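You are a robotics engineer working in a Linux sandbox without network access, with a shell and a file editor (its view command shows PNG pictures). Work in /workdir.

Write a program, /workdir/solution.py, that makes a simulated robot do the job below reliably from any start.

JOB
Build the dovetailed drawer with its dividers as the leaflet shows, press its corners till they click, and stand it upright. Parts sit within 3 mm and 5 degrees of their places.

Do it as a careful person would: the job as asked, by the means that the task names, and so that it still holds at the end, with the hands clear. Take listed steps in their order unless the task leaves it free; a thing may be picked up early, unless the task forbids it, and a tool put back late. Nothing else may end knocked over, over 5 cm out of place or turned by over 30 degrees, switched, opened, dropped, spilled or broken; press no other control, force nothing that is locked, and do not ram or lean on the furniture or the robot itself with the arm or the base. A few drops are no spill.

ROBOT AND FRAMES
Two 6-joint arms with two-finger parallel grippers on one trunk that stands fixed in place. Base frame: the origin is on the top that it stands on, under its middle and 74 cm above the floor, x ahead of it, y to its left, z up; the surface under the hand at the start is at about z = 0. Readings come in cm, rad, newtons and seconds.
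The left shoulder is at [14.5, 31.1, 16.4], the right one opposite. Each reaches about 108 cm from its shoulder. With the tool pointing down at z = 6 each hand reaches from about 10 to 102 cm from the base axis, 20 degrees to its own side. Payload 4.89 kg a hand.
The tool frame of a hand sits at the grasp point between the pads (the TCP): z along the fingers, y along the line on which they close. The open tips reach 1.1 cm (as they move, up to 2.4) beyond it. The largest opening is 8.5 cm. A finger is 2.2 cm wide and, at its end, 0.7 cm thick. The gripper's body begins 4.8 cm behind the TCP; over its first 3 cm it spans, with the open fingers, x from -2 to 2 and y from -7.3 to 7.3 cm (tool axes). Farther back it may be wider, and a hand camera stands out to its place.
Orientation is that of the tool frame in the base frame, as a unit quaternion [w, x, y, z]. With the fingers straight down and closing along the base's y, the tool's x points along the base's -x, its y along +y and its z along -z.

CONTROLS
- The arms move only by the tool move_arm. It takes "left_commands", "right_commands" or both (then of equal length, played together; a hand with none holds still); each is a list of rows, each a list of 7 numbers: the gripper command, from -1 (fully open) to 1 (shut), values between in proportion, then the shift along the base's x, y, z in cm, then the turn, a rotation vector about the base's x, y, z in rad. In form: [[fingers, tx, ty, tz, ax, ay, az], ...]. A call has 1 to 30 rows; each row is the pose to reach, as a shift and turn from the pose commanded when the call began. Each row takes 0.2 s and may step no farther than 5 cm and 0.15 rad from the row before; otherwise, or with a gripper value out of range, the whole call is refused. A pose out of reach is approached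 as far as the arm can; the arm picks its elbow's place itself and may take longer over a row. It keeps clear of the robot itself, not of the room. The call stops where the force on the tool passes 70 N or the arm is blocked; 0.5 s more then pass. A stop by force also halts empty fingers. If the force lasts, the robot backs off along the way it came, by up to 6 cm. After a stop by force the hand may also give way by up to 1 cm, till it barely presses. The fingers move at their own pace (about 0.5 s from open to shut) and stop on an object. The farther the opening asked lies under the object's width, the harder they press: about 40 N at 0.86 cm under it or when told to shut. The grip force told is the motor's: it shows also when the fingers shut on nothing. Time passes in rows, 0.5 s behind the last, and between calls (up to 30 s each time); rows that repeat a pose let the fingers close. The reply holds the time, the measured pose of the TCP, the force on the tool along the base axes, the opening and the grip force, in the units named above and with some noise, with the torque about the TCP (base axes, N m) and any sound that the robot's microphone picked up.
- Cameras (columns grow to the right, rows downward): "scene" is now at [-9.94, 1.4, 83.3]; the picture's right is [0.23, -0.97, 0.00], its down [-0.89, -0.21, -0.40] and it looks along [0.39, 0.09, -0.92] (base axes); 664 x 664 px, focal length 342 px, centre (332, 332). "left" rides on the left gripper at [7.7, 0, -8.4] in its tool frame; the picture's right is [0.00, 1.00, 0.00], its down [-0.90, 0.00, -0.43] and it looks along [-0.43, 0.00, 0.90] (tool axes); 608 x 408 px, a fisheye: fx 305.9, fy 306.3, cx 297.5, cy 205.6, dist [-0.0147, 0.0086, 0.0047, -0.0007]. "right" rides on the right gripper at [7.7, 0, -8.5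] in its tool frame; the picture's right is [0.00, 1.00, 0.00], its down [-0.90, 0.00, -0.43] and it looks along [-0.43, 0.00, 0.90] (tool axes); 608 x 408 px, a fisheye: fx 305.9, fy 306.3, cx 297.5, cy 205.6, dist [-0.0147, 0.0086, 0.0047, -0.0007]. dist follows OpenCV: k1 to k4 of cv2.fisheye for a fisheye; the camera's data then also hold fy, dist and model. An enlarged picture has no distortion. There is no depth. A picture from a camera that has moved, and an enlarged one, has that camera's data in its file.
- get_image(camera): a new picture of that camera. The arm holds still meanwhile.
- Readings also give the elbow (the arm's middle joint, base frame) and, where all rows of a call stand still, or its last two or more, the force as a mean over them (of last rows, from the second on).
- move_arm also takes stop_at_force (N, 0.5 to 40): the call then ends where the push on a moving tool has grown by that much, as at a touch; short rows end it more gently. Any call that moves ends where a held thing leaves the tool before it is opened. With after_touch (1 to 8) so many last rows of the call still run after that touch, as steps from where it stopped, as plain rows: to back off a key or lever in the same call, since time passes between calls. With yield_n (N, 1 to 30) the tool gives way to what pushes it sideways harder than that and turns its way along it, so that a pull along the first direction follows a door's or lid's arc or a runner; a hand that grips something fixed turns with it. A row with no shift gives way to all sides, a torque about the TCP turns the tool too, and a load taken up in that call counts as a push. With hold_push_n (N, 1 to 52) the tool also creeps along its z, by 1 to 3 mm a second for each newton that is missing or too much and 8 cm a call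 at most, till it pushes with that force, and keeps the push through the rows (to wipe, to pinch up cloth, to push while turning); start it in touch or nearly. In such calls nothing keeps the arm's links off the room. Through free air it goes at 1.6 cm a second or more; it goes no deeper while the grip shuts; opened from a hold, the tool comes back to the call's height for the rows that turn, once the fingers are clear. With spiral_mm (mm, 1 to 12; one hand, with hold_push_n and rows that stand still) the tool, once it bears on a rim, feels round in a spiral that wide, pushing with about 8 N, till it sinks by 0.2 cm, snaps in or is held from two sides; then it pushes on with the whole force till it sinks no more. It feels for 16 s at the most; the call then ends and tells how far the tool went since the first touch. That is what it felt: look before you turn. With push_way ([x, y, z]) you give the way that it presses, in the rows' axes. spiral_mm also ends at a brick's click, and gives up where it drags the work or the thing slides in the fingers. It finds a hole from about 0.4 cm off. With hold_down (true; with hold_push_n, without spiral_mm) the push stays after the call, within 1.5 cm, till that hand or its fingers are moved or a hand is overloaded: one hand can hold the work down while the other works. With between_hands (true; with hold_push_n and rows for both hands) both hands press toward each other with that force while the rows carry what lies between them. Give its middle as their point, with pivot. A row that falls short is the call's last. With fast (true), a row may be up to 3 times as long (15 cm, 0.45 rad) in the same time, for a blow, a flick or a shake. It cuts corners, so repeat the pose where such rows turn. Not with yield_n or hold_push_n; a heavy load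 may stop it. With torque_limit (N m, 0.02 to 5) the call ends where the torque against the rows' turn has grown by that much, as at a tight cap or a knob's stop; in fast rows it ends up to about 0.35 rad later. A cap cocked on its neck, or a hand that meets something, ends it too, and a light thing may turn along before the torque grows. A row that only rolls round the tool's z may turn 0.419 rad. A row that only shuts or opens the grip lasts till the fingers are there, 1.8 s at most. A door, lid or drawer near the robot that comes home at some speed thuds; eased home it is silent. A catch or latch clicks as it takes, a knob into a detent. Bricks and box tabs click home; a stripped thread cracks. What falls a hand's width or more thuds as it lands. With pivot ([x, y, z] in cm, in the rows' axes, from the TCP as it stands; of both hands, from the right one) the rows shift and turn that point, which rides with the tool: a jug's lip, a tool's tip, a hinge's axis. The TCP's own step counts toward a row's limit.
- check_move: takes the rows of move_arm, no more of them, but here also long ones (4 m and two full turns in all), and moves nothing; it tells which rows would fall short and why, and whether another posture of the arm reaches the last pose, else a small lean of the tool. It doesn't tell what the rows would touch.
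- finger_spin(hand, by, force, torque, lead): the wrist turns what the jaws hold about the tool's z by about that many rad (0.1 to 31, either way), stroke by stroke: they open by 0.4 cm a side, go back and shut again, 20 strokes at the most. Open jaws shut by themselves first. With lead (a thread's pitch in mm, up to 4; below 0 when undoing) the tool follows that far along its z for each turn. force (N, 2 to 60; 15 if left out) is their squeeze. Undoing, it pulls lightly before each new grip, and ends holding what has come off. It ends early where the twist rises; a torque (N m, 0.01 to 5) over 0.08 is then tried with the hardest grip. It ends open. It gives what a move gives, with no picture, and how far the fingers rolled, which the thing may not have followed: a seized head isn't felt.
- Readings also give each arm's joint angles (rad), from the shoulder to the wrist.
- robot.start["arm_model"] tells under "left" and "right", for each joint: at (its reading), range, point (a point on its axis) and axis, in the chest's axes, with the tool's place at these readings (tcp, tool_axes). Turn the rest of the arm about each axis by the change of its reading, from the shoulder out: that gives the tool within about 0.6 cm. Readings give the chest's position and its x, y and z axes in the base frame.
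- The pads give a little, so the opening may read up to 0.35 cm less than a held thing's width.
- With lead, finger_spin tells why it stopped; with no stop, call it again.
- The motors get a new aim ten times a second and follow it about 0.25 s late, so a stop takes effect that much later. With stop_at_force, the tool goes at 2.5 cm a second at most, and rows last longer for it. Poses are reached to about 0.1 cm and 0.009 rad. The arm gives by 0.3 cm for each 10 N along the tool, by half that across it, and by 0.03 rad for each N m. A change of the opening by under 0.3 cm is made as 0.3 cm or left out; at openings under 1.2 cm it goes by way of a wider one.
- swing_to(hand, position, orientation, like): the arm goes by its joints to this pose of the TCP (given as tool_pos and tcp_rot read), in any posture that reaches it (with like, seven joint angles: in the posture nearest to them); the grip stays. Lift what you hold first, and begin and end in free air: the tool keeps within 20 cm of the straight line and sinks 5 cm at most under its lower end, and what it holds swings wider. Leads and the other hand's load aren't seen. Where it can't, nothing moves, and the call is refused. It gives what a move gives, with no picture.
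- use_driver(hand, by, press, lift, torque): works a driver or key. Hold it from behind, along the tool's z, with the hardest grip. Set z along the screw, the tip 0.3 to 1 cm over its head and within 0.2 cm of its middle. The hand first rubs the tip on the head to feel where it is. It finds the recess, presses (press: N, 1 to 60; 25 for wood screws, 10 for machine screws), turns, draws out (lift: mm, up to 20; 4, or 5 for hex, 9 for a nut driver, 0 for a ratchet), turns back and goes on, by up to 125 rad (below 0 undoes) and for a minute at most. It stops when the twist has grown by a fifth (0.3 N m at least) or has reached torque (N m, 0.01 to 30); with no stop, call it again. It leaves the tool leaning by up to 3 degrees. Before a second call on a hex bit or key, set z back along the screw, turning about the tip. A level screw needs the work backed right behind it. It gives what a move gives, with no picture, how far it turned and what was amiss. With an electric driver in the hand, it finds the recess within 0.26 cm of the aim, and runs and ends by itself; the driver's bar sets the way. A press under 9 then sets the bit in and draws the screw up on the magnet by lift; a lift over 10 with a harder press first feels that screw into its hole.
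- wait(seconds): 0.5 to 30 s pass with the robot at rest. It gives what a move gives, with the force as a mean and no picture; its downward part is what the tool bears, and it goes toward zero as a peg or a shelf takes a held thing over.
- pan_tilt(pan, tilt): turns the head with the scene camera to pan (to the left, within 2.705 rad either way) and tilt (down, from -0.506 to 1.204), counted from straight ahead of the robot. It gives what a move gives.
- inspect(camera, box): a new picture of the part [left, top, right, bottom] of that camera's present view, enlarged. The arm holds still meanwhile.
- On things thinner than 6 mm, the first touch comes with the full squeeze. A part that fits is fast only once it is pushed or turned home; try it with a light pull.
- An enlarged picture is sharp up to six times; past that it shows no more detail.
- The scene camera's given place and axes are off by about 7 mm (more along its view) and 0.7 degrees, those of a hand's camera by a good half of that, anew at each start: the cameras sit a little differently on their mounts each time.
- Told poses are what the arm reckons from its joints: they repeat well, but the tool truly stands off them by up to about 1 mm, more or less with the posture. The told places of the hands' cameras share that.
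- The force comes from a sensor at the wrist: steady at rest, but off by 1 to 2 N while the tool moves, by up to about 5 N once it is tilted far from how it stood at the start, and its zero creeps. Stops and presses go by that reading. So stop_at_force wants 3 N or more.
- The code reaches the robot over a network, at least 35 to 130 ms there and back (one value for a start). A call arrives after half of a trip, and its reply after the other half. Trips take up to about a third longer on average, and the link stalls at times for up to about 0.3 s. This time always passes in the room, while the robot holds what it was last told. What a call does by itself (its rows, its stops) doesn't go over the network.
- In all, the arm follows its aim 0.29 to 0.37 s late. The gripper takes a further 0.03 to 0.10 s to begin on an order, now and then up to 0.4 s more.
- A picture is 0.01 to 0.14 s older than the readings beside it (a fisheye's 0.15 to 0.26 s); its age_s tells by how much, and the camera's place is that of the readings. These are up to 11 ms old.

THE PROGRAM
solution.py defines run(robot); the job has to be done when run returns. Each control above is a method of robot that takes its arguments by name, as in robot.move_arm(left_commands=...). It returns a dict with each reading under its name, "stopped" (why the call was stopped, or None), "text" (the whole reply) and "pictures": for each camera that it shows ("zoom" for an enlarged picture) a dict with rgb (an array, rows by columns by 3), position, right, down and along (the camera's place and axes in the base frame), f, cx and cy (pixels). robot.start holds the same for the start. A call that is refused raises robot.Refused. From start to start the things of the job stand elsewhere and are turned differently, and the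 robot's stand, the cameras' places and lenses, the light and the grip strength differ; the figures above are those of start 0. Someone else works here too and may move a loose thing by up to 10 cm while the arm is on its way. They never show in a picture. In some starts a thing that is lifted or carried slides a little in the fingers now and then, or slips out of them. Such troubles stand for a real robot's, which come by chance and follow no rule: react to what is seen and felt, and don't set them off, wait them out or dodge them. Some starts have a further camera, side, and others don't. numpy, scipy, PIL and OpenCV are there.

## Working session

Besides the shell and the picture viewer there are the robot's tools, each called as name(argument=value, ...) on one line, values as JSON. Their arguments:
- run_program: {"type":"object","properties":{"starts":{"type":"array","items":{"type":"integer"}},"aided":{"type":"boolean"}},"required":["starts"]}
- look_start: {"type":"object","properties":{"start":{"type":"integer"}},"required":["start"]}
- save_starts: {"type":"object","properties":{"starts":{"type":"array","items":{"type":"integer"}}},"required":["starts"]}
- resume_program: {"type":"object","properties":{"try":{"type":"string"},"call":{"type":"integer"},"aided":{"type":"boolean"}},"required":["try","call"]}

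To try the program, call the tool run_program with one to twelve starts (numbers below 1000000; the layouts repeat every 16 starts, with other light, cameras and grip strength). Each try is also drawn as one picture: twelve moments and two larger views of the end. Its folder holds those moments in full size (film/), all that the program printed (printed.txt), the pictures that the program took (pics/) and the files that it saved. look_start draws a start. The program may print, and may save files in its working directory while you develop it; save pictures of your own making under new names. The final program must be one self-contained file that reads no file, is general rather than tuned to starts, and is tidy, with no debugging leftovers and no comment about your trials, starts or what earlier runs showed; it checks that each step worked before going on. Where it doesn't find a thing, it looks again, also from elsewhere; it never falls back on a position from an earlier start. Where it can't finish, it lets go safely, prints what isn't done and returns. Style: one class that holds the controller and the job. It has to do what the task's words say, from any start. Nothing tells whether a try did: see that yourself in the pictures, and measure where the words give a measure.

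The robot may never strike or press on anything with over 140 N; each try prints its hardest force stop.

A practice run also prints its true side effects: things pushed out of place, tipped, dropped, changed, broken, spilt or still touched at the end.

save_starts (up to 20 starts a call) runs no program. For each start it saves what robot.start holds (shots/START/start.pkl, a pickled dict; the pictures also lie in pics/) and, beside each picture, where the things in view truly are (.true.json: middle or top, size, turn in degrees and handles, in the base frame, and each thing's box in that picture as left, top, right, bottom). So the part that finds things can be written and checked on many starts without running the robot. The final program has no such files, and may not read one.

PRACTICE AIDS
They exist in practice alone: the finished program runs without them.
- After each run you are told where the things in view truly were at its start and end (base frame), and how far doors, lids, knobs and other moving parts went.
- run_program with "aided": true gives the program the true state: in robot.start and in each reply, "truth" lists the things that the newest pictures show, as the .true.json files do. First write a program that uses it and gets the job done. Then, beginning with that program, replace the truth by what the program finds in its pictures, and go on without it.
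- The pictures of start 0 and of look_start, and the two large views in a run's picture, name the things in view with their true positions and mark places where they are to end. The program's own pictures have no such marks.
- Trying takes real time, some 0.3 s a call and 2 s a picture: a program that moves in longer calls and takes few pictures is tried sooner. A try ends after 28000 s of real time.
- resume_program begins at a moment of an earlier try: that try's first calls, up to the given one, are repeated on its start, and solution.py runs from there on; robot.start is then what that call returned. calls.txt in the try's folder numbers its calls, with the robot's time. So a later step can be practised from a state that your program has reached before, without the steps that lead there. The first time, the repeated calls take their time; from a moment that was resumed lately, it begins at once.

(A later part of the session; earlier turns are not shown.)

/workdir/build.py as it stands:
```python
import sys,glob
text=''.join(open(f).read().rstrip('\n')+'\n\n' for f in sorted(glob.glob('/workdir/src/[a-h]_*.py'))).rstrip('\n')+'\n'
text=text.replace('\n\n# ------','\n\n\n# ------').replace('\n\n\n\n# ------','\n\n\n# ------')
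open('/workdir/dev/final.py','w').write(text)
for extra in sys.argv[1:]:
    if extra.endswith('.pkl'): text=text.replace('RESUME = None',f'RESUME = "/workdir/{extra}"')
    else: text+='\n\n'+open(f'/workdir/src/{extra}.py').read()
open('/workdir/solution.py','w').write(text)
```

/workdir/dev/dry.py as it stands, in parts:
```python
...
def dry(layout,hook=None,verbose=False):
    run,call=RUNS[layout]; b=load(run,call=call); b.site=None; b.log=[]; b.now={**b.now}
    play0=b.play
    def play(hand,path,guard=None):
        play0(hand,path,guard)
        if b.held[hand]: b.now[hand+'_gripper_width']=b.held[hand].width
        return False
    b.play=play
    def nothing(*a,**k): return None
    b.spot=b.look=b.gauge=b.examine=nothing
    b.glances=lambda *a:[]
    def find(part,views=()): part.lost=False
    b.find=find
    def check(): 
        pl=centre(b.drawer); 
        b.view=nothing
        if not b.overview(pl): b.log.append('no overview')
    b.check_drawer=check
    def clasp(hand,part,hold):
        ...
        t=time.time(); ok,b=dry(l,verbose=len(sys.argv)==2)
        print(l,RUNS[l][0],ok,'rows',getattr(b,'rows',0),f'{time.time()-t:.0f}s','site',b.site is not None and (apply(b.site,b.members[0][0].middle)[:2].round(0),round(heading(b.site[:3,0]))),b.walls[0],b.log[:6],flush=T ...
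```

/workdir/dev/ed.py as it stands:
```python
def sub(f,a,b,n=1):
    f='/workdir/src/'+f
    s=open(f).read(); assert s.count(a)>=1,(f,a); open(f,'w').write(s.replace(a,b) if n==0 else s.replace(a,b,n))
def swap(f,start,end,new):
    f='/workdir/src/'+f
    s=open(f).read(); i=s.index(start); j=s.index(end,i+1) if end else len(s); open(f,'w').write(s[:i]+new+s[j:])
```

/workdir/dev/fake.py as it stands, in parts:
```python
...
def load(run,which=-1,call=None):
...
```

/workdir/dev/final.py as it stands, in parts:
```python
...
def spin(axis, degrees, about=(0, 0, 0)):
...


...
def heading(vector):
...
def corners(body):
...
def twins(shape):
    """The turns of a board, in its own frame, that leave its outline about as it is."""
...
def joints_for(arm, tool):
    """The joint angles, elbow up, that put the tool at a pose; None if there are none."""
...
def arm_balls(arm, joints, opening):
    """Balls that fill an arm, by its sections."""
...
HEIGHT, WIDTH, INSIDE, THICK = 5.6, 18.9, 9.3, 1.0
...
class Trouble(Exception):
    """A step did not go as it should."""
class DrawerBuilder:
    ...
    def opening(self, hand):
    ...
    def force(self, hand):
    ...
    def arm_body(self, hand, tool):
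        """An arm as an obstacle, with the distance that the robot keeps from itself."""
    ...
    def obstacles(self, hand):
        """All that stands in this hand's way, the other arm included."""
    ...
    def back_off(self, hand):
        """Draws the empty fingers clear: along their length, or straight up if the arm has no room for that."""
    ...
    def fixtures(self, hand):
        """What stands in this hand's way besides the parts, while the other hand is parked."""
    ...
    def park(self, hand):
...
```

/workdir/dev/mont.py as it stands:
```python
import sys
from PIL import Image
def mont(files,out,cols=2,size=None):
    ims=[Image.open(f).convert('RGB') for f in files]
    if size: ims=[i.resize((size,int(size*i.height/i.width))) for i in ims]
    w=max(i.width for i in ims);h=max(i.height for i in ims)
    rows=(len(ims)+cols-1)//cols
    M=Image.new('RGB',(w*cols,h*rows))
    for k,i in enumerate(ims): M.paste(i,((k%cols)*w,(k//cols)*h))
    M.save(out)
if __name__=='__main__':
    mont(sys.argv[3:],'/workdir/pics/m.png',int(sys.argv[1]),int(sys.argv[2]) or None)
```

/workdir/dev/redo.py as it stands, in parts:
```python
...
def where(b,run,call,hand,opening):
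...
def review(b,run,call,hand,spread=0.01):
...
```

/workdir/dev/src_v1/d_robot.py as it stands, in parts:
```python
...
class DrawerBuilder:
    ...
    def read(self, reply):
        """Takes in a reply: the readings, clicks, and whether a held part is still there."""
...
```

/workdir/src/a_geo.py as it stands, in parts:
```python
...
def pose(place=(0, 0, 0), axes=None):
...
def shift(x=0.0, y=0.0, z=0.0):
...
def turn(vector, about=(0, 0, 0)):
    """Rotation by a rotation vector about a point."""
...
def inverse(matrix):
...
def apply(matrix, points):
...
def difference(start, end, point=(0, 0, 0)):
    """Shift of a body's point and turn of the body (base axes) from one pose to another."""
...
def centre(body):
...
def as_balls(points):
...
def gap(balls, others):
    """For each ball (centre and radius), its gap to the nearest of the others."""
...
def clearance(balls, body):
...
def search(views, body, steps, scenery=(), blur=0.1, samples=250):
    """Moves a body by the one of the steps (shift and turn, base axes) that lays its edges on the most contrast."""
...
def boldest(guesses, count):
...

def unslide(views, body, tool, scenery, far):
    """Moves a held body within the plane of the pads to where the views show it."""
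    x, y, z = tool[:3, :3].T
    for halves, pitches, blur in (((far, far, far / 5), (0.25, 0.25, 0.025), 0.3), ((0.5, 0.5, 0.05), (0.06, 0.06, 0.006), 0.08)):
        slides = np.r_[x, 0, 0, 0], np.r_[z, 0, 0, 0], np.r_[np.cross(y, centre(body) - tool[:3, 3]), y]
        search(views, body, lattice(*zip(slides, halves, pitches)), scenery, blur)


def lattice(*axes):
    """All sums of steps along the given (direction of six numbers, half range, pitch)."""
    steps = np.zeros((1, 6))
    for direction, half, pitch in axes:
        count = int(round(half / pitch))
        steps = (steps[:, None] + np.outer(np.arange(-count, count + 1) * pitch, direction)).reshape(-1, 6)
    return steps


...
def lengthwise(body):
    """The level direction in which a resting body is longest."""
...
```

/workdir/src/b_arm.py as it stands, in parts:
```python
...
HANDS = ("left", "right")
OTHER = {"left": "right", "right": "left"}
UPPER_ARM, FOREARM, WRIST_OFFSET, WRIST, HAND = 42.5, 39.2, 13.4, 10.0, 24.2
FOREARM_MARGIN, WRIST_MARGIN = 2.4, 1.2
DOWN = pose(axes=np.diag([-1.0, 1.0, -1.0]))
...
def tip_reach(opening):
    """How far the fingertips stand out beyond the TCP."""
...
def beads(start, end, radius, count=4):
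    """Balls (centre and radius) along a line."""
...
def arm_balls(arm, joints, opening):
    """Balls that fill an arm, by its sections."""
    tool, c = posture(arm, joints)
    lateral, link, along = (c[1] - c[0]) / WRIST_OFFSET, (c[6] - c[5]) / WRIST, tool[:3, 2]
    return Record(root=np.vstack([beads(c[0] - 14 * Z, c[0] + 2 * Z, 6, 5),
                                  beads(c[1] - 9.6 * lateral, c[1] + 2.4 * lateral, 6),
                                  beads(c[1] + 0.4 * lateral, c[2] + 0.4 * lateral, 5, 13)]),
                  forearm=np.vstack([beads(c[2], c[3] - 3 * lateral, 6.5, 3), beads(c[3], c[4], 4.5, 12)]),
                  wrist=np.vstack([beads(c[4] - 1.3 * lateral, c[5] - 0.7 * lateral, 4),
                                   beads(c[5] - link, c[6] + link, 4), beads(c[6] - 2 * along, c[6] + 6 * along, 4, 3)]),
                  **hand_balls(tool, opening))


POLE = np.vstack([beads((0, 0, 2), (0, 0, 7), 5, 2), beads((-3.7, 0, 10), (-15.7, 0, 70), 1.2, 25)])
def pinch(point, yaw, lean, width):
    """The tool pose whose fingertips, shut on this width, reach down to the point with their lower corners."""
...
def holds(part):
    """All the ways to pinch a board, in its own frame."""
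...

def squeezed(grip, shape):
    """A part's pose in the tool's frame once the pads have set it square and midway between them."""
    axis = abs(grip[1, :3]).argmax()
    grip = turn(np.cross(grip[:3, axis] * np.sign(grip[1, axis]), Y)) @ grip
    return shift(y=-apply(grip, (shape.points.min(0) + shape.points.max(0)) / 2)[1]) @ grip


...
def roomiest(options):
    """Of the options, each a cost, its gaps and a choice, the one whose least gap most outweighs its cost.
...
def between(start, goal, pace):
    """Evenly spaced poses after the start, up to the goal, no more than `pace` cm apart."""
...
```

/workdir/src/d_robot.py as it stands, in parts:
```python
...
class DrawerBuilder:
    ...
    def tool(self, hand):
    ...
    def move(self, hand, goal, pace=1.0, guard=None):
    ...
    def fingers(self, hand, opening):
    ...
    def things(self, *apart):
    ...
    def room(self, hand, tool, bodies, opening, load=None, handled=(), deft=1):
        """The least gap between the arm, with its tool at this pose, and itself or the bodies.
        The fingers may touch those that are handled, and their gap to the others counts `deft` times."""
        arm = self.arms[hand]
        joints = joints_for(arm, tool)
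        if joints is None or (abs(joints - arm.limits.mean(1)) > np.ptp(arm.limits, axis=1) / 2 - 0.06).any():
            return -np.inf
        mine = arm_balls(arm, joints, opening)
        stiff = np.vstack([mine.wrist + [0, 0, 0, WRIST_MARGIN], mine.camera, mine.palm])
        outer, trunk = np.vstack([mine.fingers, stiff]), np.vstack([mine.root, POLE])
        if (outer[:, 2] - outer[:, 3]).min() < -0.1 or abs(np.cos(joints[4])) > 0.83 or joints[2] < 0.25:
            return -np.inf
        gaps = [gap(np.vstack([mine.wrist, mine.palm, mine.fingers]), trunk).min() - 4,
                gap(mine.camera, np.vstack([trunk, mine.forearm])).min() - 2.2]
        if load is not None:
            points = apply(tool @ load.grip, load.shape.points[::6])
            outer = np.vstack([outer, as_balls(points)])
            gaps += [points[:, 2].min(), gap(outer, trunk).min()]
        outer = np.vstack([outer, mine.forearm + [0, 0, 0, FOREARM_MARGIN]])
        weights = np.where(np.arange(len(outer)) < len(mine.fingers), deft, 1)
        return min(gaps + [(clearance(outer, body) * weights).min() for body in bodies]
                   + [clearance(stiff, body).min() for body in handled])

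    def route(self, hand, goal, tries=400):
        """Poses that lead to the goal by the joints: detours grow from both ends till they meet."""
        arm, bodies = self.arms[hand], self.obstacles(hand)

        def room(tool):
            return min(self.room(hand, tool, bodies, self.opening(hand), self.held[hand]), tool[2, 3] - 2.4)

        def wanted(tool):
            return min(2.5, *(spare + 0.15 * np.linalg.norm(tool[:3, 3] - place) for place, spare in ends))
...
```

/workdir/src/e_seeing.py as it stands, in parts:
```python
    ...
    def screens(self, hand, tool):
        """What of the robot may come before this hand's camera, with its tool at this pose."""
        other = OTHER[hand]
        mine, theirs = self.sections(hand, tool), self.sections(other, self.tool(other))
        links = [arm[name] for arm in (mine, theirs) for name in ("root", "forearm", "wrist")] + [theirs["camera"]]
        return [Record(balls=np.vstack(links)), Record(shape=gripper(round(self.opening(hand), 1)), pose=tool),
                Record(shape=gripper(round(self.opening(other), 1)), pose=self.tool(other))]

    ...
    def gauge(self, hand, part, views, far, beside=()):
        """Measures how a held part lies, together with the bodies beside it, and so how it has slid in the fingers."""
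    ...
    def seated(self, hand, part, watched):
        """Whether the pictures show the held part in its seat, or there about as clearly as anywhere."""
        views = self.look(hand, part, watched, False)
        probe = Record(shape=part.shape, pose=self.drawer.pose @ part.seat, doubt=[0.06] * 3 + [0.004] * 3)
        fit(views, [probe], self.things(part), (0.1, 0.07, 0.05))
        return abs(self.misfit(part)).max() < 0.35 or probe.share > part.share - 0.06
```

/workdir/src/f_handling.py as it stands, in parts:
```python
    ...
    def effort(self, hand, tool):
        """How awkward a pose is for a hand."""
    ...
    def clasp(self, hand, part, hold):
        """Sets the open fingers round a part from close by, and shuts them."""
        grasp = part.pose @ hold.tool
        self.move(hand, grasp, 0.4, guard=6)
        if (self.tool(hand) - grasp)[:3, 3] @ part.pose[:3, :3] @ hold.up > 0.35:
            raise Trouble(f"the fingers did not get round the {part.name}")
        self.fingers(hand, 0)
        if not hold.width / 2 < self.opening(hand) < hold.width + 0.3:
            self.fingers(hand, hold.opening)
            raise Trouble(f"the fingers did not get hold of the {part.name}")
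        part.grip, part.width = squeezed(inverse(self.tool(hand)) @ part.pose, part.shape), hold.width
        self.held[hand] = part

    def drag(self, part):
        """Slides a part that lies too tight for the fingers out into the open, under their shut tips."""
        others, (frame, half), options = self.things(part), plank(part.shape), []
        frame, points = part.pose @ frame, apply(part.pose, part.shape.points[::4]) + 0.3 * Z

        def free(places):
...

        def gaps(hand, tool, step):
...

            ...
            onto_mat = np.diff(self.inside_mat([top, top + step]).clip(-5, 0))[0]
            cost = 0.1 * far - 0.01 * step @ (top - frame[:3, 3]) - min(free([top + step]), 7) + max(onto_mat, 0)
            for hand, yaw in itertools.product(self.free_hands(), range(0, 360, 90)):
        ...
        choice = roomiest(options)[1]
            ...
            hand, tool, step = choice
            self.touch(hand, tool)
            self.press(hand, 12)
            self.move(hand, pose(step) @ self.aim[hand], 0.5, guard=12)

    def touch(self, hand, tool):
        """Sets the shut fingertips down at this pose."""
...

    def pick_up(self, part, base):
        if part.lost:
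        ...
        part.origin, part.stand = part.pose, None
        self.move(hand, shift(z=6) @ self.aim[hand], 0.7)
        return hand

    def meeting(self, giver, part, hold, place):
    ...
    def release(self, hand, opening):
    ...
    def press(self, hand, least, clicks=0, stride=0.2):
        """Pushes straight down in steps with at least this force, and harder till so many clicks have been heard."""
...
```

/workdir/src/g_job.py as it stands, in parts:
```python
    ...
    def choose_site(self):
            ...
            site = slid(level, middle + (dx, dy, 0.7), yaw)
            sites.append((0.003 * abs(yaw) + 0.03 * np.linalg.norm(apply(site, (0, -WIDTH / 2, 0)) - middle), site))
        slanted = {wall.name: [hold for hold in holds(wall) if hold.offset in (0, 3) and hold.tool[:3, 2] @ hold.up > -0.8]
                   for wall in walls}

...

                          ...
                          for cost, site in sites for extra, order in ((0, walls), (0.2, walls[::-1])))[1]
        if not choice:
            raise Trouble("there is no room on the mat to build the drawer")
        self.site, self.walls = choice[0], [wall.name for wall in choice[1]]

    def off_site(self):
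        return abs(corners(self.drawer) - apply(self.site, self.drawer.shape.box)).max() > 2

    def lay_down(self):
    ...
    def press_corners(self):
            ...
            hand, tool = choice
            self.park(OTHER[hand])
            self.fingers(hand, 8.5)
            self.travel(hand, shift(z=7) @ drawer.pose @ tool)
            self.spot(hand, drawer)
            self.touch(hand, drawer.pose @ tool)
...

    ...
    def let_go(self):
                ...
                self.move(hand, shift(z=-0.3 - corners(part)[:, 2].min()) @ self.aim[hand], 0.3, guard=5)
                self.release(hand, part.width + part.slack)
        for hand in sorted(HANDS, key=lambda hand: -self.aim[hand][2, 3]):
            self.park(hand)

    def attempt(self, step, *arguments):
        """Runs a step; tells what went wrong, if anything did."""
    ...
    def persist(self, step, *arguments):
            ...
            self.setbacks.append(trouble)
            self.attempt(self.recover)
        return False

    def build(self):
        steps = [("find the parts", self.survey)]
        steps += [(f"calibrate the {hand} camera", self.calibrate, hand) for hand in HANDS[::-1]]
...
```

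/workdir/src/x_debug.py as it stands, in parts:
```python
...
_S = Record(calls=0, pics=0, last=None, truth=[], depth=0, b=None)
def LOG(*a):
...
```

```bash
cd /workdir && cp -r src dev/src_v2 && cat src/x_drops.py && cd dev && cat > e30.py <<'EOF'
from ed import *
swap('a_geo.py','def unslide(','def lattice(','''def unslide(views, body, tool, scenery, far):
    """Moves a held body within the plane of the pads to where the views show it."""
    x, y, z = tool[:3, :3].T

    def slide(probe, halves, pitches, blur):
        ways = np.r_[x, 0, 0, 0], np.r_[z, 0, 0, 0], np.r_[np.cross(y, centre(probe) - tool[:3, 3]), y]
        probe.support = search(views, probe, lattice(*zip(ways, halves, pitches)), scenery, blur)
        return probe

    tilts = [Record(shape=body.shape, pose=turn(tilt[:3], tool[:3, 3]) @ body.pose)
             for tilt in lattice((np.r_[y, 0, 0, 0], far / 3, 0.22))]
    body.pose = boldest([slide(tilt, (far, far, 0.1), (0.25, 0.25, 0.025), 0.3) for tilt in tilts], 1)[0].pose
    slide(body, (0.5, 0.5, 0.05), (0.06, 0.06, 0.006), 0.08)


''')
sub('b_arm.py','FOREARM_MARGIN, WRIST_MARGIN = 2.4, 1.2','LINK_MARGIN, WRIST_MARGIN = 2.4, 1.2')
sub('b_arm.py','''    return Record(root=np.vstack([beads(c[0] - 14 * Z, c[0] + 2 * Z, 6, 5),
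                                  beads(c[1] - 9.6 * lateral, c[1] + 2.4 * lateral, 6),
                                  beads(c[1] + 0.4 * lateral, c[2] + 0.4 * lateral, 5, 13)]),
                  forearm=np.vstack([beads(c[2], c[3] - 3 * lateral, 6.5, 3), beads(c[3], c[4], 4.5, 12)]),
''','''    return Record(base=beads(c[0] - 14 * Z, c[0] + 2 * Z, 6, 5),
                  upper=np.vstack([beads(c[1] - 9.6 * lateral, c[1] + 2.4 * lateral, 6),
                                   beads(c[1] + 0.4 * lateral, c[2] + 0.4 * lateral, 5, 13)]),
                  forearm=np.vstack([beads(c[2], c[3] - 3 * lateral, 6.5, 3),
                                     beads(c[3], c[4] + 0.04 * (c[4] - c[3]), 4.5, 12)]),
''')
swap('d_robot.py','        stiff = np.vstack([mine.wrist','    def route(','''        stiff = np.vstack([mine.wrist + [0, 0, 0, WRIST_MARGIN], mine.camera, mine.palm])
        upper, forearm = (link + [0, 0, 0, LINK_MARGIN] for link in (mine.upper, mine.forearm))
        outer, trunk = np.vstack([mine.fingers, stiff, forearm]), np.vstack([mine.base, mine.upper, POLE])
        if (outer[:, 2] - outer[:, 3]).min() < -0.1 or abs(np.cos(joints[4])) > 0.83 or joints[2] < 0.25:
            return -np.inf
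        gaps = [gap(np.vstack([mine.wrist, mine.palm, mine.fingers]), trunk).min() - 4,
                gap(mine.camera, np.vstack([trunk, mine.forearm])).min() - 2.2, forearm[:, 2].min() - 8]
        gaps += [clearance(upper, body).min() for body in bodies if body is not self.unseen]
        if load is not None:
            points = as_balls(apply(tool @ load.grip, load.shape.points[::6]))
            outer = np.vstack([outer, points])
            gaps += [points[:, 2].min(), gap(points, trunk).min() - LINK_MARGIN]
        weights = np.where(np.arange(len(outer)) < len(mine.fingers), deft, 1)
        return min(gaps + [(clearance(outer, body) * weights).min() for body in bodies]
                   + [clearance(stiff, body).min() for body in handled])

''')
sub('e_seeing.py','for name in ("root", "forearm", "wrist")] + [theirs["camera"]]','for name in ("base", "upper", "forearm", "wrist")]\n        links.append(theirs["camera"])')
sub('e_seeing.py','probe.share > part.share - 0.06','probe.share > 0.85 * part.share')
sub('f_handling.py','''        self.fingers(hand, 0)
        if not hold.width / 2''','''        if hold.width > 2:
            self.fingers(hand, hold.width + 0.4)
        self.fingers(hand, 0)
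        if not hold.width / 2''')
sub('f_handling.py','''        self.move(hand, shift(z=6) @ self.aim[hand], 0.7)
        return hand
''','''        lifts = [pose(6 * Z + along * lengthwise(part)) @ self.aim[hand] for along in (0, 3, -3, 6, -6)]
        self.move(hand, max(lifts, key=lambda tool: min(self.room(hand, tool, [], hold.width, part), 0.3)), 0.7)
        return hand
''')
EOF
python3 e30.py && cd .. && python3 build.py x_debug && cd dev && cat > t22.py <<'EOF'
from redo import *
run='047_start85'
for call in (205,211,229):
    b=load(run,call=187); p=b.parts['right side']; hand='left'
    where(b,run,call-1,'left',5.6); where(b,run,call,'right',8.5)
    vs=[review(b,run,call-1,'left',0.02),review(b,run,call,'right',0.12)]
    p.pose=shift(z=6.4)@b.drawer.pose; p.grip=inverse(b.tool(hand))@p.pose; p0=p.pose
    b.drawer.doubt=[0.1]*3+[0.01]*3
    t=time.process_time(); b.gauge(hand,p,vs,3.5,[b.drawer]); print(p.share,difference(p0,p.pose,p.shape.middle),time.process_time()-t)
EOF
python3 t22.py; (python3 dry.py 0 1 2 3 4 5 6 7 > /tmp/dA.txt 2>&1 & python3 dry.py 8 9 10 11 12 13 14 15 > /tmp/dB.txt 2>&1; wait); cat /tmp/dA.txt /tmp/dB.txt
```

```text
import os as _os
_N = int(_os.getcwd().split('start')[-1]) if 'start' in _os.getcwd() else 0
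_rng = np.random.default_rng(_N)
_dropped = set()
def DROP(name):
    return name in ('left side', 'back', 'front', 'right side') if _N % 4 == 0 else 'divider' in name or _N % 4 == 3 and name == 'bottom'
_travel = DrawerBuilder.travel
def travel(self, hand, goal):
    part = self.held[hand]
    if part and part.name not in _dropped and DROP(part.name):
        _dropped.add(part.name)
        path = self.route(hand, goal)
        k = int(_rng.integers(1, min(len(path), 32)))
        self.play(hand, path[:k])
        LOG('DROP', part.name, 'row', k, 'of', len(path), centre(part))
        self.jaw[hand] = float(np.clip(1 - (part.width + 1) / 4.25, -1, 1))
        self.play(hand, path[k:k + 2])
        self.fingers(hand, 0)
    if _N % 4 == 1 and (part and part.name == 'front' or not part and len(self.members) == 5 and self.clicks == 3 and abs(self.opening(hand) - 3.5) < 0.2) and len(self.members) not in _dropped:
        _dropped.add(len(self.members))
        self.site = slid(Record(pose=self.site, shape=self.members[0][0]), apply(self.site, self.members[0][0].middle) + (1, 2.5 * (-1) ** len(self.members), 0), 4)
        self.park(hand)
        raise Trouble('fake move')
    _travel(self, hand, goal)
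DrawerBuilder.travel = travel
_retrieve = DrawerBuilder.retrieve
def retrieve(self, part, place):
    part.looks = getattr(part, 'looks', 0) + 1
    if part.looks > 4: raise Trouble('enough looks')
    return _retrieve(self, part, place)
DrawerBuilder.retrieve = retrieve
_persist = DrawerBuilder.persist
def persist(self, step, *a):
    ok = _persist(self, step, *a)
    if not ok and a and 'divider' in a[0]:
        LOG('GAVE UP', a)
        _persist(self, self.let_go)
        return True
    return ok
DrawerBuilder.persist = persist
0.7821889642690499 [-0.2   0.12 -0.29 -0.15 -0.52  0.04] 1.6168456230000001
0.7772395204632062 [-0.21  0.12 -0.29 -0.15 -0.52  0.04] 1.5396119000000006
0.8309357637868171 [-0.2   0.13 -0.31 -0.14 -0.52  0.03] 1.5368180270000007
Traceback (most recent call last):
  File "/workdir/dev/dry.py", line 64, in <module>
    t=time.time(); ok,b=dry(l,verbose=len(sys.argv)==2)
                        ~~~^^^^^^^^^^^^^^^^^^^^^^^^^^^^
  File "/workdir/dev/dry.py", line 60, in dry
    if not b.persist(*s): return False,b
           ~~~~~~~~~^^^^
  File "/workdir/dev/final.py", line 1826, in persist
    trouble = self.attempt(step, *arguments)
  File "/workdir/dev/dry.py", line 53, in attempt
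    try: step(*a)
         ~~~~^^^^
  File "/workdir/dev/final.py", line 1699, in fit_in
    if not self.seated(hand, part, watched):
           ~~~~~~~~~~~^^^^^^^^^^^^^^^^^^^^^
  File "/workdir/dev/final.py", line 1366, in seated
    fit(views, [probe], self.things(part), (0.1, 0.07, 0.05))
    ~~~^^^^^^^^^^^^^^^^^^^^^^^^^^^^^^^^^^^^^^^^^^^^^^^^^^^^^^
  File "/workdir/dev/final.py", line 256, in fit
    stances = list({id(v.stance): v.stance for v in views}.values())
                                                    ^^^^^
TypeError: 'NoneType' object is not iterable
Traceback (most recent call last):
  File "/workdir/dev/dry.py", line 64, in <module>
    t=time.time(); ok,b=dry(l,verbose=len(sys.argv)==2)
                        ~~~^^^^^^^^^^^^^^^^^^^^^^^^^^^^
  File "/workdir/dev/dry.py", line 60, in dry
    if not b.persist(*s): return False,b
           ~~~~~~~~~^^^^
  File "/workdir/dev/final.py", line 1826, in persist
    trouble = self.attempt(step, *arguments)
  File "/workdir/dev/dry.py", line 53, in attempt
    try: step(*a)
         ~~~~^^^^
  File "/workdir/dev/final.py", line 1699, in fit_in
    if not self.seated(hand, part, watched):
           ~~~~~~~~~~~^^^^^^^^^^^^^^^^^^^^^
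  File "/workdir/dev/final.py", line 1366, in seated
    fit(views, [probe], self.things(part), (0.1, 0.07, 0.05))
    ~~~^^^^^^^^^^^^^^^^^^^^^^^^^^^^^^^^^^^^^^^^^^^^^^^^^^^^^^
  File "/workdir/dev/final.py", line 256, in fit
    stances = list({id(v.stance): v.stance for v in views}.values())
                                                    ^^^^^
TypeError: 'NoneType' object is not iterable
```

```bash
cd /workdir/dev && python3 - <<'EOF'
from ed import *
sub('d_robot.py','forearm[:, 2].min() - 8]','(forearm[:, 2] - forearm[:, 3]).min()]')
EOF
sed -i 's/    b.glances=lambda \*a:\[\]/    b.glances=lambda *a:[]; b.seated=lambda *a:True/' dry.py; cd .. && python3 build.py x_debug && cd dev && (python3 dry.py 0 1 2 3 4 5 6 7 > /tmp/dA.txt 2>&1 & python3 dry.py 8 9 10 11 12 13 14 15 > /tmp/dB.txt 2>&1; wait); cat /tmp/dA.txt /tmp/dB.txt
```

```text
0 043_start64 False rows 861 45s site (array([34., 17.]), 10) back ['there is no free way for the left arm', 'there is no free way for the left arm', 'there is no free way for the left arm']
1 043_start65 True rows 1692 27s site (array([34.,  9.]), -10) back []
2 043_start66 False rows 453 29s site (array([30., 17.]), 10) back ['there is no free way for the left arm', 'there is no free way for the left arm', 'there is no free way for the left arm']
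3 043_start67 True rows 1627 22s site (array([30.,  9.]), -10) back []
4 043_start68 True rows 1494 21s site (array([32., 16.]), 20) back []
5 042_start37 True rows 1839 22s site (array([28.,  4.]), -10) back []
6 043_start70 True rows 1647 22s site (array([34.,  8.]), 20) back []
7 042_start55 True rows 1660 40s site (array([30., 10.]), -10) back []
8 043_start72 True rows 1926 37s site (array([29., -3.]), 20) front ['there is no free way for the right arm']
9 043_start73 False rows 867 62s site (array([30., 13.]), 0) back ['there is no free way for the left arm', 'there is no free way for the left arm', 'there is no free way for the left arm']
10 041_start26 False rows 669 40s site (array([32., 27.]), 30) back ['there is no free way for the left arm', 'there is no free way for the left arm', 'there is no free way for the left arm']
11 043_start75 True rows 1575 27s site (array([38., 13.]), -70) back []
12 043_start76 False rows 1039 36s site (array([33., -1.]), -10) back ['there is no free way for the right arm', 'there is no free way for the right arm', 'there is no free way for the right arm', 'there is no free way for the right arm']
13 042_start45 True rows 1598 23s site (array([32.,  9.]), 0) back []
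14 043_start78 False rows 745 37s site (array([34., 27.]), 30) back ['there is no free way for the left arm', 'there is no free way for the left arm', 'there is no free way for the left arm']
15 042_start47 True rows 1530 17s site (array([30.,  9.]), 0) back []
```

```bash
cd /workdir/dev && cat > t23.py <<'EOF'
from dry import *
final.TRIES=1
old=DrawerBuilder.travel
def travel(self,hand,goal):
    try: old(self,hand,goal)
    except Trouble:
        for tool in (self.aim[hand],goal):
            j=joints_for(self.arms[hand],tool); A=arm_balls(self.arms[hand],j,self.opening(hand)); load=self.held[hand]
            trunk=np.vstack([A.base,A.upper,POLE])
            print(hand,load and load.name,tool[:3,3],tool[:3,2],'room',round(self.room(hand,tool,self.obstacles(hand),self.opening(hand),load),2),
              'cam',gap(A.camera,A.forearm).min().round(1),'upper',[round(float(clearance(A.upper,b).min()),1) for b in self.obstacles(hand)],
              'load',load and gap(as_balls(apply(tool@load.grip,load.shape.points[::6])),trunk).min().round(1))
        raise
DrawerBuilder.travel=travel
for l in (2,0,10,12): print(l); dry(l)
EOF
python3 t23.py
```

```text
2
left None [14.6  14.29 16.01] [ 0.7   0.12 -0.71] room 2.82 cam 8.8 upper [31.7, 68.4, 17.5, 73.2, 19.1, 31.9, 34.8, 37.1, 39.2, 32.3, 64.6, 48.2] load None
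left None [34. 60. 35.] [ 0.  0. -1.] room 4.61 cam 10.5 upper [17.9, 51.5, 7.0, 56.1, 18.2, 27.6, 30.6, 40.6, 43.9, 26.4, 45.9, 33.7] load None
0
left None [26.12 15.61 26.5 ] [ 0.  0. -1.] room 5.11 cam 13.8 upper [43.6, 63.3, 12.6, 39.8, 43.6, 47.4, 51.2, 37.8, 50.9, 39.9] load None
left None [42.41 26.86 17.  ] [ 0.12 -0.7  -0.71] room 2.5 cam 17.2 upper [28.2, 54.4, 4.9, 36.4, 40.2, 44.0, 47.8, 34.4, 47.6, 34.5] load None
10
left None [32.98 25.7  23.9 ] [ 0.  0. -1.] room 4.28 cam 13.6 upper [37.6, 60.5, 7.6, 15.8, 22.4, 22.4, 23.7, 24.6, 25.1, 43.9, 37.6] load None
left None [25.16 70.77 12.09] [ 0.  0. -1.] room 4.44 cam 13.5 upper [33.4, 44.6, 6.8, 9.7, 27.5, 30.4, 36.7, 40.5, 25.7, 42.6, 24.0] load None
12
right None [ 39.69 -20.65   9.74] [ 0.12  0.7  -0.71] room 1.74 cam 19.9 upper [30.8, 63.1, 4.1, 5.6, 5.6, 5.6, 7.4, 7.6, 31.7, 45.5] load None
right None [ 34. -60.  35.] [ 0.  0. -1.] room 3.2 cam 10.5 upper [22.7, 54.6, 6.5, 5.6, 5.6, 5.6, 6.0, 7.6, 21.8, 38.0] load None
```

```bash
cd /workdir/dev && python3 - <<'EOF'
from ed import *
sub('d_robot.py','''        upper, forearm = (link + [0, 0, 0, LINK_MARGIN] for link in (mine.upper, mine.forearm))
''','''        forearm = mine.forearm + [0, 0, 0, LINK_MARGIN]
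''')
sub('d_robot.py','clearance(upper, body).min() for body','clearance(mine.upper, body).min() for body')
sub('d_robot.py','clearance(mine.upper, body).min() for body in bodies if body is not self.unseen]','clearance(mine.upper, body).min() for body in bodies if body is not self.unseen]')
EOF
cd .. && python3 build.py x_debug && cd dev && python3 - <<'EOF'
s=open('dry.py').read()
s=s.replace("""        play0(hand,path,guard)
""","""        for tool in path[::2]:
            j=joints_for(b.arms[hand],tool)
            if j is not None:
                up=arm_balls(b.arms[hand],j,1).upper
                for t in b.things(b.held[hand]):
                    if clearance(up,t).min()<6: b.least=min(b.least,(round(float(gap(as_balls(apply(t.pose,t.shape.points)),up).min()),1),round(float(clearance(up,t).min()),1),t.name))
        play0(hand,path,guard)
""").replace("b.log=[];","b.log=[]; b.least=(9,);").replace("b.walls[0],b.log","b.walls[0],b.least,b.log")
open('dry.py','w').write(s)
EOF
(python3 dry.py 0 1 2 3 4 5 6 7 > /tmp/dA.txt 2>&1 & python3 dry.py 8 9 10 11 12 13 14 15 > /tmp/dB.txt 2>&1; wait); cat /tmp/dA.txt /tmp/dB.txt
```

```text
0 043_start64 True rows 1627 25s site (array([34., 17.]), 10) back (5.7, 5.6, 'second short divider') []
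1 043_start65 True rows 1692 28s site (array([34.,  9.]), -10) back (5.6, 5.6, 'first long divider') []
2 043_start66 True rows 1572 19s site (array([30., 17.]), 10) back (5.6, 4.8, 'drawer') []
3 043_start67 True rows 1627 20s site (array([30.,  9.]), -10) back (5.6, 5.6, 'first long divider') []
4 043_start68 True rows 1494 18s site (array([32., 16.]), 20) back (9,) []
5 042_start37 True rows 1839 20s site (array([28.,  4.]), -10) back (5.6, 5.6, 'first short divider') []
6 043_start70 True rows 1647 20s site (array([34.,  8.]), 20) back (5.6, 5.6, 'first short divider') []
7 042_start55 True rows 1593 19s site (array([30., 10.]), -10) back (5.6, 5.6, 'first short divider') []
8 043_start72 True rows 1834 30s site (array([29., -3.]), 20) front (5.6, 5.6, 'first long divider') []
9 043_start73 True rows 1598 24s site (array([30., 13.]), 0) back (5.6, 5.6, 'second short divider') []
10 041_start26 False rows 669 37s site (array([32., 27.]), 30) back (9,) ['there is no free way for the left arm', 'there is no free way for the left arm', 'there is no free way for the left arm']
11 043_start75 True rows 1575 22s site (array([38., 13.]), -70) back (6.0, 5.6, 'second short divider') []
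12 043_start76 True rows 1742 18s site (array([33., -1.]), -10) back (5.6, 5.6, 'first long divider') []
13 042_start45 True rows 1598 19s site (array([32.,  9.]), 0) back (5.6, 5.6, 'first long divider') []
14 043_start78 False rows 745 35s site (array([34., 27.]), 30) back (9,) ['there is no free way for the left arm', 'there is no free way for the left arm', 'there is no free way for the left arm']
15 042_start47 True rows 1530 18s site (array([30.,  9.]), 0) back (5.8, 5.6, 'second long divider') []
```

```bash
cd /workdir/dev && sed -i 's/^        gaps += \[clearance(mine.upper, body).min() for body/        gaps += [9+clearance(mine.upper, body).min() for body/' final.py && python3 dry.py 10 14; cd .. && python3 build.py x_debug; grep -h "site" runs/047_start90/log.txt runs/043_start78/log.txt runs/041_start26/log.txt; ls runs/047_start90/film | head -20
```

```text
10 041_start26 True rows 1641 29s site (array([32., 27.]), 30) back (1.8, 1.6, 'drawer') []
14 043_start78 True rows 1751 23s site (array([34., 27.]), 30) back (3.2, 2.7, 'drawer') []
[43 t130 c33] site [32.  27.   0.7] x30.0 y120.0 up[0. 0. 1.] 
[41 t127 c33] site [34.  25.   0.7] x30.0 y120.0 up[0. 0. 1.] 
[40 t120 c43] site [32.  25.   0.7] x30.0 y120.0 up[0. 0. 1.] 
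00_0s.png
01_34s.png
02_83s.png
03_136s.png
04_197s.png
05_257s.png
06_359s.png
07_446s.png
08_624s.png
09_864s.png
10_964s.png
11_1125s.png
```

```bash
cd /workdir/dev && python3 - <<'EOF'
from ed import *
sub('d_robot.py','clearance(mine.upper, body).min() for body','clearance(mine.upper, body).min() + 2 for body')
sub('g_job.py','''            sites.append((0.003 * abs(yaw) + 0.03 * np.linalg.norm(apply(site, (0, -WIDTH / 2, 0)) - middle), site))
''','''            shoulder = min(np.linalg.norm((apply(site, side.shape.box) - arm.base)[:, :2], axis=1).min()
                           for arm in self.arms.values())
            aside = np.linalg.norm(apply(site, (0, -WIDTH / 2, 0)) - middle)
            sites.append((0.003 * abs(yaw) + 0.03 * aside + 0.2 * max(26 - shoulder, 0), site))
''')
EOF
cd .. && python3 build.py x_debug && cd dev && (python3 dry.py 0 2 10 > /tmp/dA.txt 2>&1 & python3 dry.py 12 14 9 > /tmp/dB.txt 2>&1; wait); cat /tmp/dA.txt /tmp/dB.txt
```

```text
0 043_start64 True rows 1627 23s site (array([34., 17.]), 10) back (5.7, 5.6, 'second short divider') []
2 043_start66 True rows 1570 18s site (array([30., 17.]), 10) back (5.6, 4.8, 'drawer') []
10 041_start26 True rows 1617 21s site (array([32., 25.]), 30) back (3.4, 3.2, 'drawer') []
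12 043_start76 True rows 1742 20s site (array([33., -1.]), -10) back (5.6, 5.6, 'first long divider') []
14 043_start78 True rows 1705 19s site (array([34., 25.]), 30) back (4.6, 4.4, 'drawer') []
9 043_start73 True rows 1598 22s site (array([30., 13.]), 0) back (5.6, 5.6, 'second short divider') []
```

```bash
cd /workdir/dev && cat > e31.py <<'EOF'
from ed import *
sub('b_arm.py','''def squeezed(''','''def scooping(hinge, length, side):
    """Tool poses by which the pad on one side of the tool raises a plate's rim, and slides under it.
    The plate lies flat along the x of the frame `hinge`."""
    pad = spin(Z, -90 * side) @ DOWN @ shift(y=-side * SCOOP_OPENING / 2, z=-tip_reach(SCOOP_OPENING))
    return [hinge @ spin(Y, -rise) @ shift(x=length) @ spin(Y, rise + lean) @ shift(z=-bite) @ pad
            for rise, lean, bite in ((0, 5, 0), (4, 5, 0), (9, 19, 0), (16, 33, 0.2), (24, 47, 1.2), (31, 50, 2.6))]


def squeezed(''')
sub('b_arm.py','LINK_MARGIN, WRIST_MARGIN = 2.4, 1.2\n','LINK_MARGIN, WRIST_MARGIN = 2.4, 1.2\nSCOOP_OPENING = 5.0\n')
sub('f_handling.py','''            self.touch(hand, tool)
            self.press(hand, 12)
''','''            self.park(OTHER[hand])
            self.touch(hand, tool)
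            self.press(hand, 12)
''')
sub('f_handling.py','min(free([top + step]), 7)','min(free([top + step]), half[1] + 4.5)')
swap('f_handling.py','    def touch(','    def pick_up(','''    def touch(self, hand, tool, opening=0):
        """Sets the fingertips down at this pose."""
        self.fingers(hand, opening)
        self.travel(hand, shift(z=7) @ tool)
        self.move(hand, shift(z=0.8) @ tool)
        if not self.move(hand, shift(z=-0.7) @ tool, 0.15, guard=5):
            raise Trouble("the fingertips met nothing")

    def scoop(self, part):
        """Takes up a plate that lies flat: one hand stops its far rim while a pad of the other raises the near
        rim and slides under it.  Tells which hand has it; None if there is no room."""
        others, options = self.things(part), []

        def gaps(hand, path, stop):
            yield from self.gaps(OTHER[hand], stop, 7 * Z, 0, self.fixtures(OTHER[hand]) + others)
            bodies = [self.arm_body(OTHER[hand], stop), self.unseen] + others
            for tool in [shift(z=7) @ path[0]] + path:
                yield self.room(hand, tool, bodies, SCOOP_OPENING, deft=3)

        square = [hold for hold in holds(part) if hold.offset == 0 and hold.tool[:3, 2] @ hold.up < -0.99]
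        for hand, hold, twin, yaw in itertools.product(HANDS, square, twins(part.shape)[:2], range(0, 360, 90)):
            place, length = part.pose @ twin, np.ptp(part.shape.points @ hold.up)
            outward, side = place[:3, :3] @ hold.up, -np.sign((place @ hold.tool)[2, 1])
            hinge = pose(centre(part) - length / 2 * outward - 0.2 * Z) @ spin(Z, heading(outward))
            path, stop = scooping(hinge, length + 0.8, side), hinge @ pinch((-1.6, 0, 0), yaw, 0, 0)
            cost = self.effort(hand, path[0]) + self.effort(OTHER[hand], stop) - hold.up[2] / 2
            options.append((cost, gaps(hand, path, stop), (hand, hold, hinge, length, side, stop)))
        choice = roomiest(options)[1]
        if not choice:
            return None
        hand, hold, hinge, length, side, stop = choice
        self.park(hand)
        self.touch(OTHER[hand], stop)
        self.press(OTHER[hand], 8)
        part.origin, part.lost = part.pose, True
        self.touch(hand, scooping(hinge, length + 0.8, side)[0], SCOOP_OPENING)
        if not self.move(hand, pose(-2.6 * hinge[:3, 0]) @ self.aim[hand], 0.15, guard=8):
            raise Trouble(f"the pad did not meet the rim of the {part.name}")
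        path = scooping(hinge, length, side)
        hinge = pose((self.aim[hand] - path[0])[:3, 3] - 0.25 * hinge[:3, 0]) @ hinge
        path = [self.aim[hand]] + scooping(hinge, length, side)
        self.play(hand, [tool for ends in zip(path, path[1:]) for tool in between(*ends, 0.5)] + path[-1:] * 2)
        part.pose = self.aim[hand] @ inverse(hold.tool)
        self.clasp(hand, part, hold)
        part.lost = False
        self.back_off(OTHER[hand])
        self.move(hand, shift(z=6) @ self.aim[hand], 0.7)
        return hand

''')
sub('f_handling.py','''        if not choice:
            part.lost = True
            if part.fallen:
''','''        if not choice:
            hand = part.name == "bottom" and np.ptp(corners(part)[:, 2]) < 1 and self.scoop(part)
            if hand:
                return hand
            part.lost = True
            if part.fallen:
''')
sub('g_job.py','''                self.release(hand, part.width + part.slack)
        for hand in sorted''','''                self.release(hand, part.width + part.slack)
                part.lost = part.fallen = True
        for hand in sorted''')
sub('g_job.py','''            self.attempt(self.recover)
        return False
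''','''            self.attempt(self.recover)
            if self.setbacks.count(trouble) == 5:
                self.attempt(self.let_go)
        return False
''')
EOF
python3 e31.py; cd ..; cat > src/x_bottom.py <<'EOF'
import os as _os
_N = int(_os.getcwd().split('start')[-1].split('_')[0].split('/')[0]) if 'start' in _os.getcwd() else 0
SEED = 0
_rng = np.random.default_rng(_N + 1000 * SEED)
_dropped = set()
_travel = DrawerBuilder.travel
def travel(self, hand, goal):
    part = self.held[hand]
    if part and part.name not in _dropped and part.name == 'bottom':
        _dropped.add(part.name)
        path = self.route(hand, goal)
        k = int(_rng.integers(1, max(2, int(0.7 * len(path)))))
        self.play(hand, path[:k])
        LOG('DROP', part.name, 'row', k, 'of', len(path), centre(part))
        self.jaw[hand] = float(np.clip(1 - (part.width + 1) / 4.25, -1, 1))
        self.play(hand, path[k:k + 2])
        self.fingers(hand, 0)
    _travel(self, hand, goal)
DrawerBuilder.travel = travel
_retrieve = DrawerBuilder.retrieve
def retrieve(self, part, place):
    part.looks = getattr(part, 'looks', 0) + 1
    if part.looks > 7: raise Trouble('enough looks')
    return _retrieve(self, part, place)
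DrawerBuilder.retrieve = retrieve
_persist = DrawerBuilder.persist
def persist(self, step, *a):
    if a and a[0] == 'right side': return False
    return _persist(self, step, *a)
DrawerBuilder.persist = persist
_play = DrawerBuilder.play
def play(self, hand, path, guard=None):
    names = [f.name for f in _tb.extract_stack()]
    if 'scoop' in names and names[-2] == 'scoop':
        for k in range(0, len(path), 8):
            _play(self, hand, path[k:k + 8] + [path[k:k + 8][-1]] * 2)
            LOG('  scoop', self.tool(hand)[:3, 3], self.force(hand), self.force(OTHER[hand]))
            cv2.imwrite(f'd{_S.calls:04d}_scoop.jpg', self.robot._r.get_image(camera=OTHER[hand])['pictures'][OTHER[hand]]['rgb'][..., ::-1]); _S.calls += 1
        return False
    r = _play(self, hand, path, guard)
    if 'scoop' in names and 'travel' not in names and 'park' not in names: LOG('  play', hand, self.tool(hand)[:3, 3], self.force(hand), f'{self.opening(hand):.2f}')
    return r
if WATCH := True: DrawerBuilder.play = play
EOF
cat build.py; grep -H "STEP fit_in bottom" runs/047_*/log.txt | cut -c1-90
```

```text
import sys,glob
text=''.join(open(f).read().rstrip('\n')+'\n\n' for f in sorted(glob.glob('/workdir/src/[a-h]_*.py'))).rstrip('\n')+'\n'
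text=text.replace('\n\n# ------','\n\n\n# ------').replace('\n\n\n\n# ------','\n\n\n# ------')
open('/workdir/dev/final.py','w').write(text)
for extra in sys.argv[1:]:
    if extra.endswith('.pkl'): text=text.replace('RESUME = None',f'RESUME = "/workdir/{extra}"')
    else: text+='\n\n'+open(f'/workdir/src/{extra}.py').read()
open('/workdir/solution.py','w').write(text)
runs/047_start80/log.txt:[134 t333 c43] STEP fit_in bottom rss 270
runs/047_start81/log.txt:[120 t314 c42] STEP fit_in bottom rss 269
runs/047_start82/log.txt:[118 t297 c43] STEP fit_in bottom rss 277
runs/047_start83/log.txt:[127 t331 c41] STEP fit_in bottom rss 274
runs/047_start84/log.txt:[125 t314 c42] STEP fit_in bottom rss 276
runs/047_start85/log.txt:[146 t402 c59] STEP fit_in bottom rss 278
runs/047_start86/log.txt:[123 t302 c45] STEP fit_in bottom rss 270
runs/047_start87/log.txt:[120 t297 c42] STEP fit_in bottom rss 275
runs/047_start88/log.txt:[139 t370 c54] STEP fit_in bottom rss 267
runs/047_start89/log.txt:[143 t366 c60] STEP fit_in bottom rss 267
runs/047_start90/log.txt:[162 t427 c53] STEP fit_in bottom rss 275
runs/047_start91/log.txt:[119 t312 c44] STEP fit_in bottom rss 275
```

```bash
cd /workdir && python3 build.py x_debug x_bottom runs/047_start81/state_0120.pkl && python3 -c "import ast;ast.parse(open('solution.py').read())"
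```

```text
(no output)
```

resume_program(try="047_start81", call=120)

```text
start 81: the program ran to its end; ended at 686 s after 141 calls; force stops 0; side effects: none; picture: runs/048_start81/film.png
truly, at the start (base frame, cm): left drawer side middle [30.3, -2.9, 0.7], turned 150.0 degrees; drawer bottom middle [60.8, -25.2, 9.9], turned 69.0 degrees; long divider middle [21.0, -24.7, 2.9], turned 19.0 degrees; short divider middle [23.4, -31.9, 2.9], turned 19.0 degrees; long divider middle [22.2, -28.3, 2.9], turned 19.0 degrees; short divider middle [24.6, -35.5, 2.9], turned 19.0 degrees; drawer front middle [21.7, 22.0, 1.5], turned -93.0 degrees; drawer back middle [37.2, 33.0, 0.5], turned -90.0 degrees; right drawer side middle [29.7, 46.4, 0.5], turned 166.0 degrees; bottom holder middle [60.6, -25.1, 1.7], turned -21.0 degrees; drawer leaflet middle [66.7, 7.1, 13.3], turned -88.0 degrees; carpenter pencil middle [70.0, 42.0, 0.4], turned 75.0 degrees; board holder middle [22.8, -30.1, 1.4], turned -71.0 degrees
truly, at the end (base frame, cm): left drawer side middle [32.1, 9.9, 0.7], turned -10.0 degrees; drawer bottom middle [44.5, -19.2, 0.4], turned 106.0 degrees; long divider middle [21.0, -24.7, 2.9], turned 19.0 degrees; short divider middle [23.4, -31.9, 2.9], turned 19.0 degrees; long divider middle [22.2, -28.3, 2.9], turned 19.0 degrees; short divider middle [24.6, -35.5, 2.9], turned 19.0 degrees; drawer front middle [21.6, 11.8, 9.7], turned -10.0 degrees; drawer back middle [41.9, 8.1, 9.7], turned -10.0 degrees; right drawer side middle [29.7, 46.4, 0.5], turned 166.0 degrees
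348 s: the bottom slipped out of the fingers
395 s: there is no room to take the bottom
444 s: there is no room to take the bottom
486 s: there is no room to take the bottom
529 s: there is no room to take the bottom
576 s: there is no room to take the bottom
625 s: there is no room to take the bottom
666 s: there is no room to take the bottom
670 s: enough looks
673 s: enough looks
677 s: enough looks
680 s: enough looks
Not done: fit the bottom; fit the right side; press the corners; stand the drawer upright; fit the first long divider; fit the second long divider; fit the first short divider; fit the second short divider; check the drawer; make the corners click
```

```bash
cd /workdir && cut -c1-220 runs/048_start81/log.txt | grep -v vantage | head -30; f=$(ls runs/048_start81/*out_bottom* | head -3); python3 dev/mont.py 3 500 $f
```

```text
[120 t314 c1] STEP fit_in bottom rss 82
[126 t330 c2] spot right bottom [ 61.03 -25.24   9.85] x-111.3 y-21.3 up[-0.01 -0.01  1.  ] share 0.64 seen 128
[128 t334 c2] spot right bottom [ 60.85 -25.17   9.86] x-111.5 y-21.5 up[ 0.   -0.03  1.  ] share 0.87 seen 183
[131 t341 c2] clasp right bottom hold w0.4 o0 lean 0 at [ 61.04 -25.36  18.18] along [-0.02  0.01 -1.  ] opening 0.40 force [ 0.68 -0.59  0.44]
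[132 t344 c2] fetched bottom by right width 0.40 along [-0.02  0.01 -1.  ] place [31.96  8.36 17.97] along [ 0. -0. -1.]
[133 t346 c2] DROP bottom row 3 of 61 [ 56.73 -20.45  21.03]
[134 t346 c2]    reply thud | 
[135 t348 c2] TROUBLE the bottom slipped out of the fingers < feel < play < play < fingers < travel < fit_in < attempt < persist
[142 t360 c10] pick_out bottom views 3 [ 51.11 -19.41   2.06] x-72.4 y20.0 up[-0.01 -0.98  0.2 ] merit 0.97 ok True TRUE []
[147 t382 c10]    reply None | row 9 (right hand): the force on the tool changed by as much as was asked; the comma
[151 t390 c10] pressed (12,) force [-1.79 -1.12 18.35] clicks 2 z 4.55 
[152 t395 c10] dragged bottom {'left': array([34., 60., 35.]), 'right': array([ 43.71, -22.38,   3.91])}
[152 t395 c10] TROUBLE there is no room to take the bottom < pick_up < fetch < fit_in < attempt < persist < persist
[160 t413 c18] pick_out bottom views 3 [ 48.24 -19.     0.85] x-70.4 y-29.6 up[ 0.03 -1.    0.03] merit 0.99 ok True TRUE []
[165 t432 c18]    reply None | row 8 (right hand): the force on the tool changed by as much as was asked; the comma
[169 t441 c18] pressed (12,) force [-0.67 -0.46 16.26] clicks 2 z 3.42 
[170 t444 c18] dragged bottom {'left': array([34., 60., 35.]), 'right': array([ 43.2 , -19.39,   2.78])}
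[170 t444 c18] TROUBLE there is no room to take the bottom < pick_up < fetch < fit_in < attempt < persist < persist
[178 t461 c25] pick_out bottom views 3 [ 44.51 -19.26   0.39] x-73.5 y98.7 up[-0.01 -1.    0.  ] merit 0.97 ok True TRUE []
[182 t476 c26]    reply None | row 9 (right hand): the force on the tool changed by as much as was asked; the comma
[186 t485 c26] pressed (12,) force [-1.07 -2.44 18.43] clicks 2 z 2.97 
[187 t485 c26]    reply None | row 3 (right hand): the force on the tool changed by as much as was asked; the comma
[187 t486 c26] dragged bottom {'left': array([34., 60., 35.]), 'right': array([ 43.06, -14.35,   3.  ])}
[187 t486 c26] TROUBLE there is no room to take the bottom < pick_up < fetch < fit_in < attempt < persist < persist
[195 t504 c33] pick_out bottom views 3 [ 44.53 -19.24   0.34] x-73.5 y97.9 up[-0.01 -1.    0.  ] merit 0.97 ok True TRUE []
[199 t519 c35]    reply None | row 8 (right hand): the force on the tool changed by as much as was asked; the comma
[203 t528 c35] pressed (12,) force [-0.33 -1.48 16.19] clicks 2 z 2.95 
[204 t528 c35]    reply None | row 3 (right hand): the force on the tool changed by as much as was asked; the comma
[204 t529 c35] dragged bottom {'left': array([34., 60., 35.]), 'right': array([ 43.12, -14.3 ,   2.99])}
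[204 t529 c35] TROUBLE there is no room to take the bottom < pick_up < fetch < fit_in < attempt < persist < persist
```

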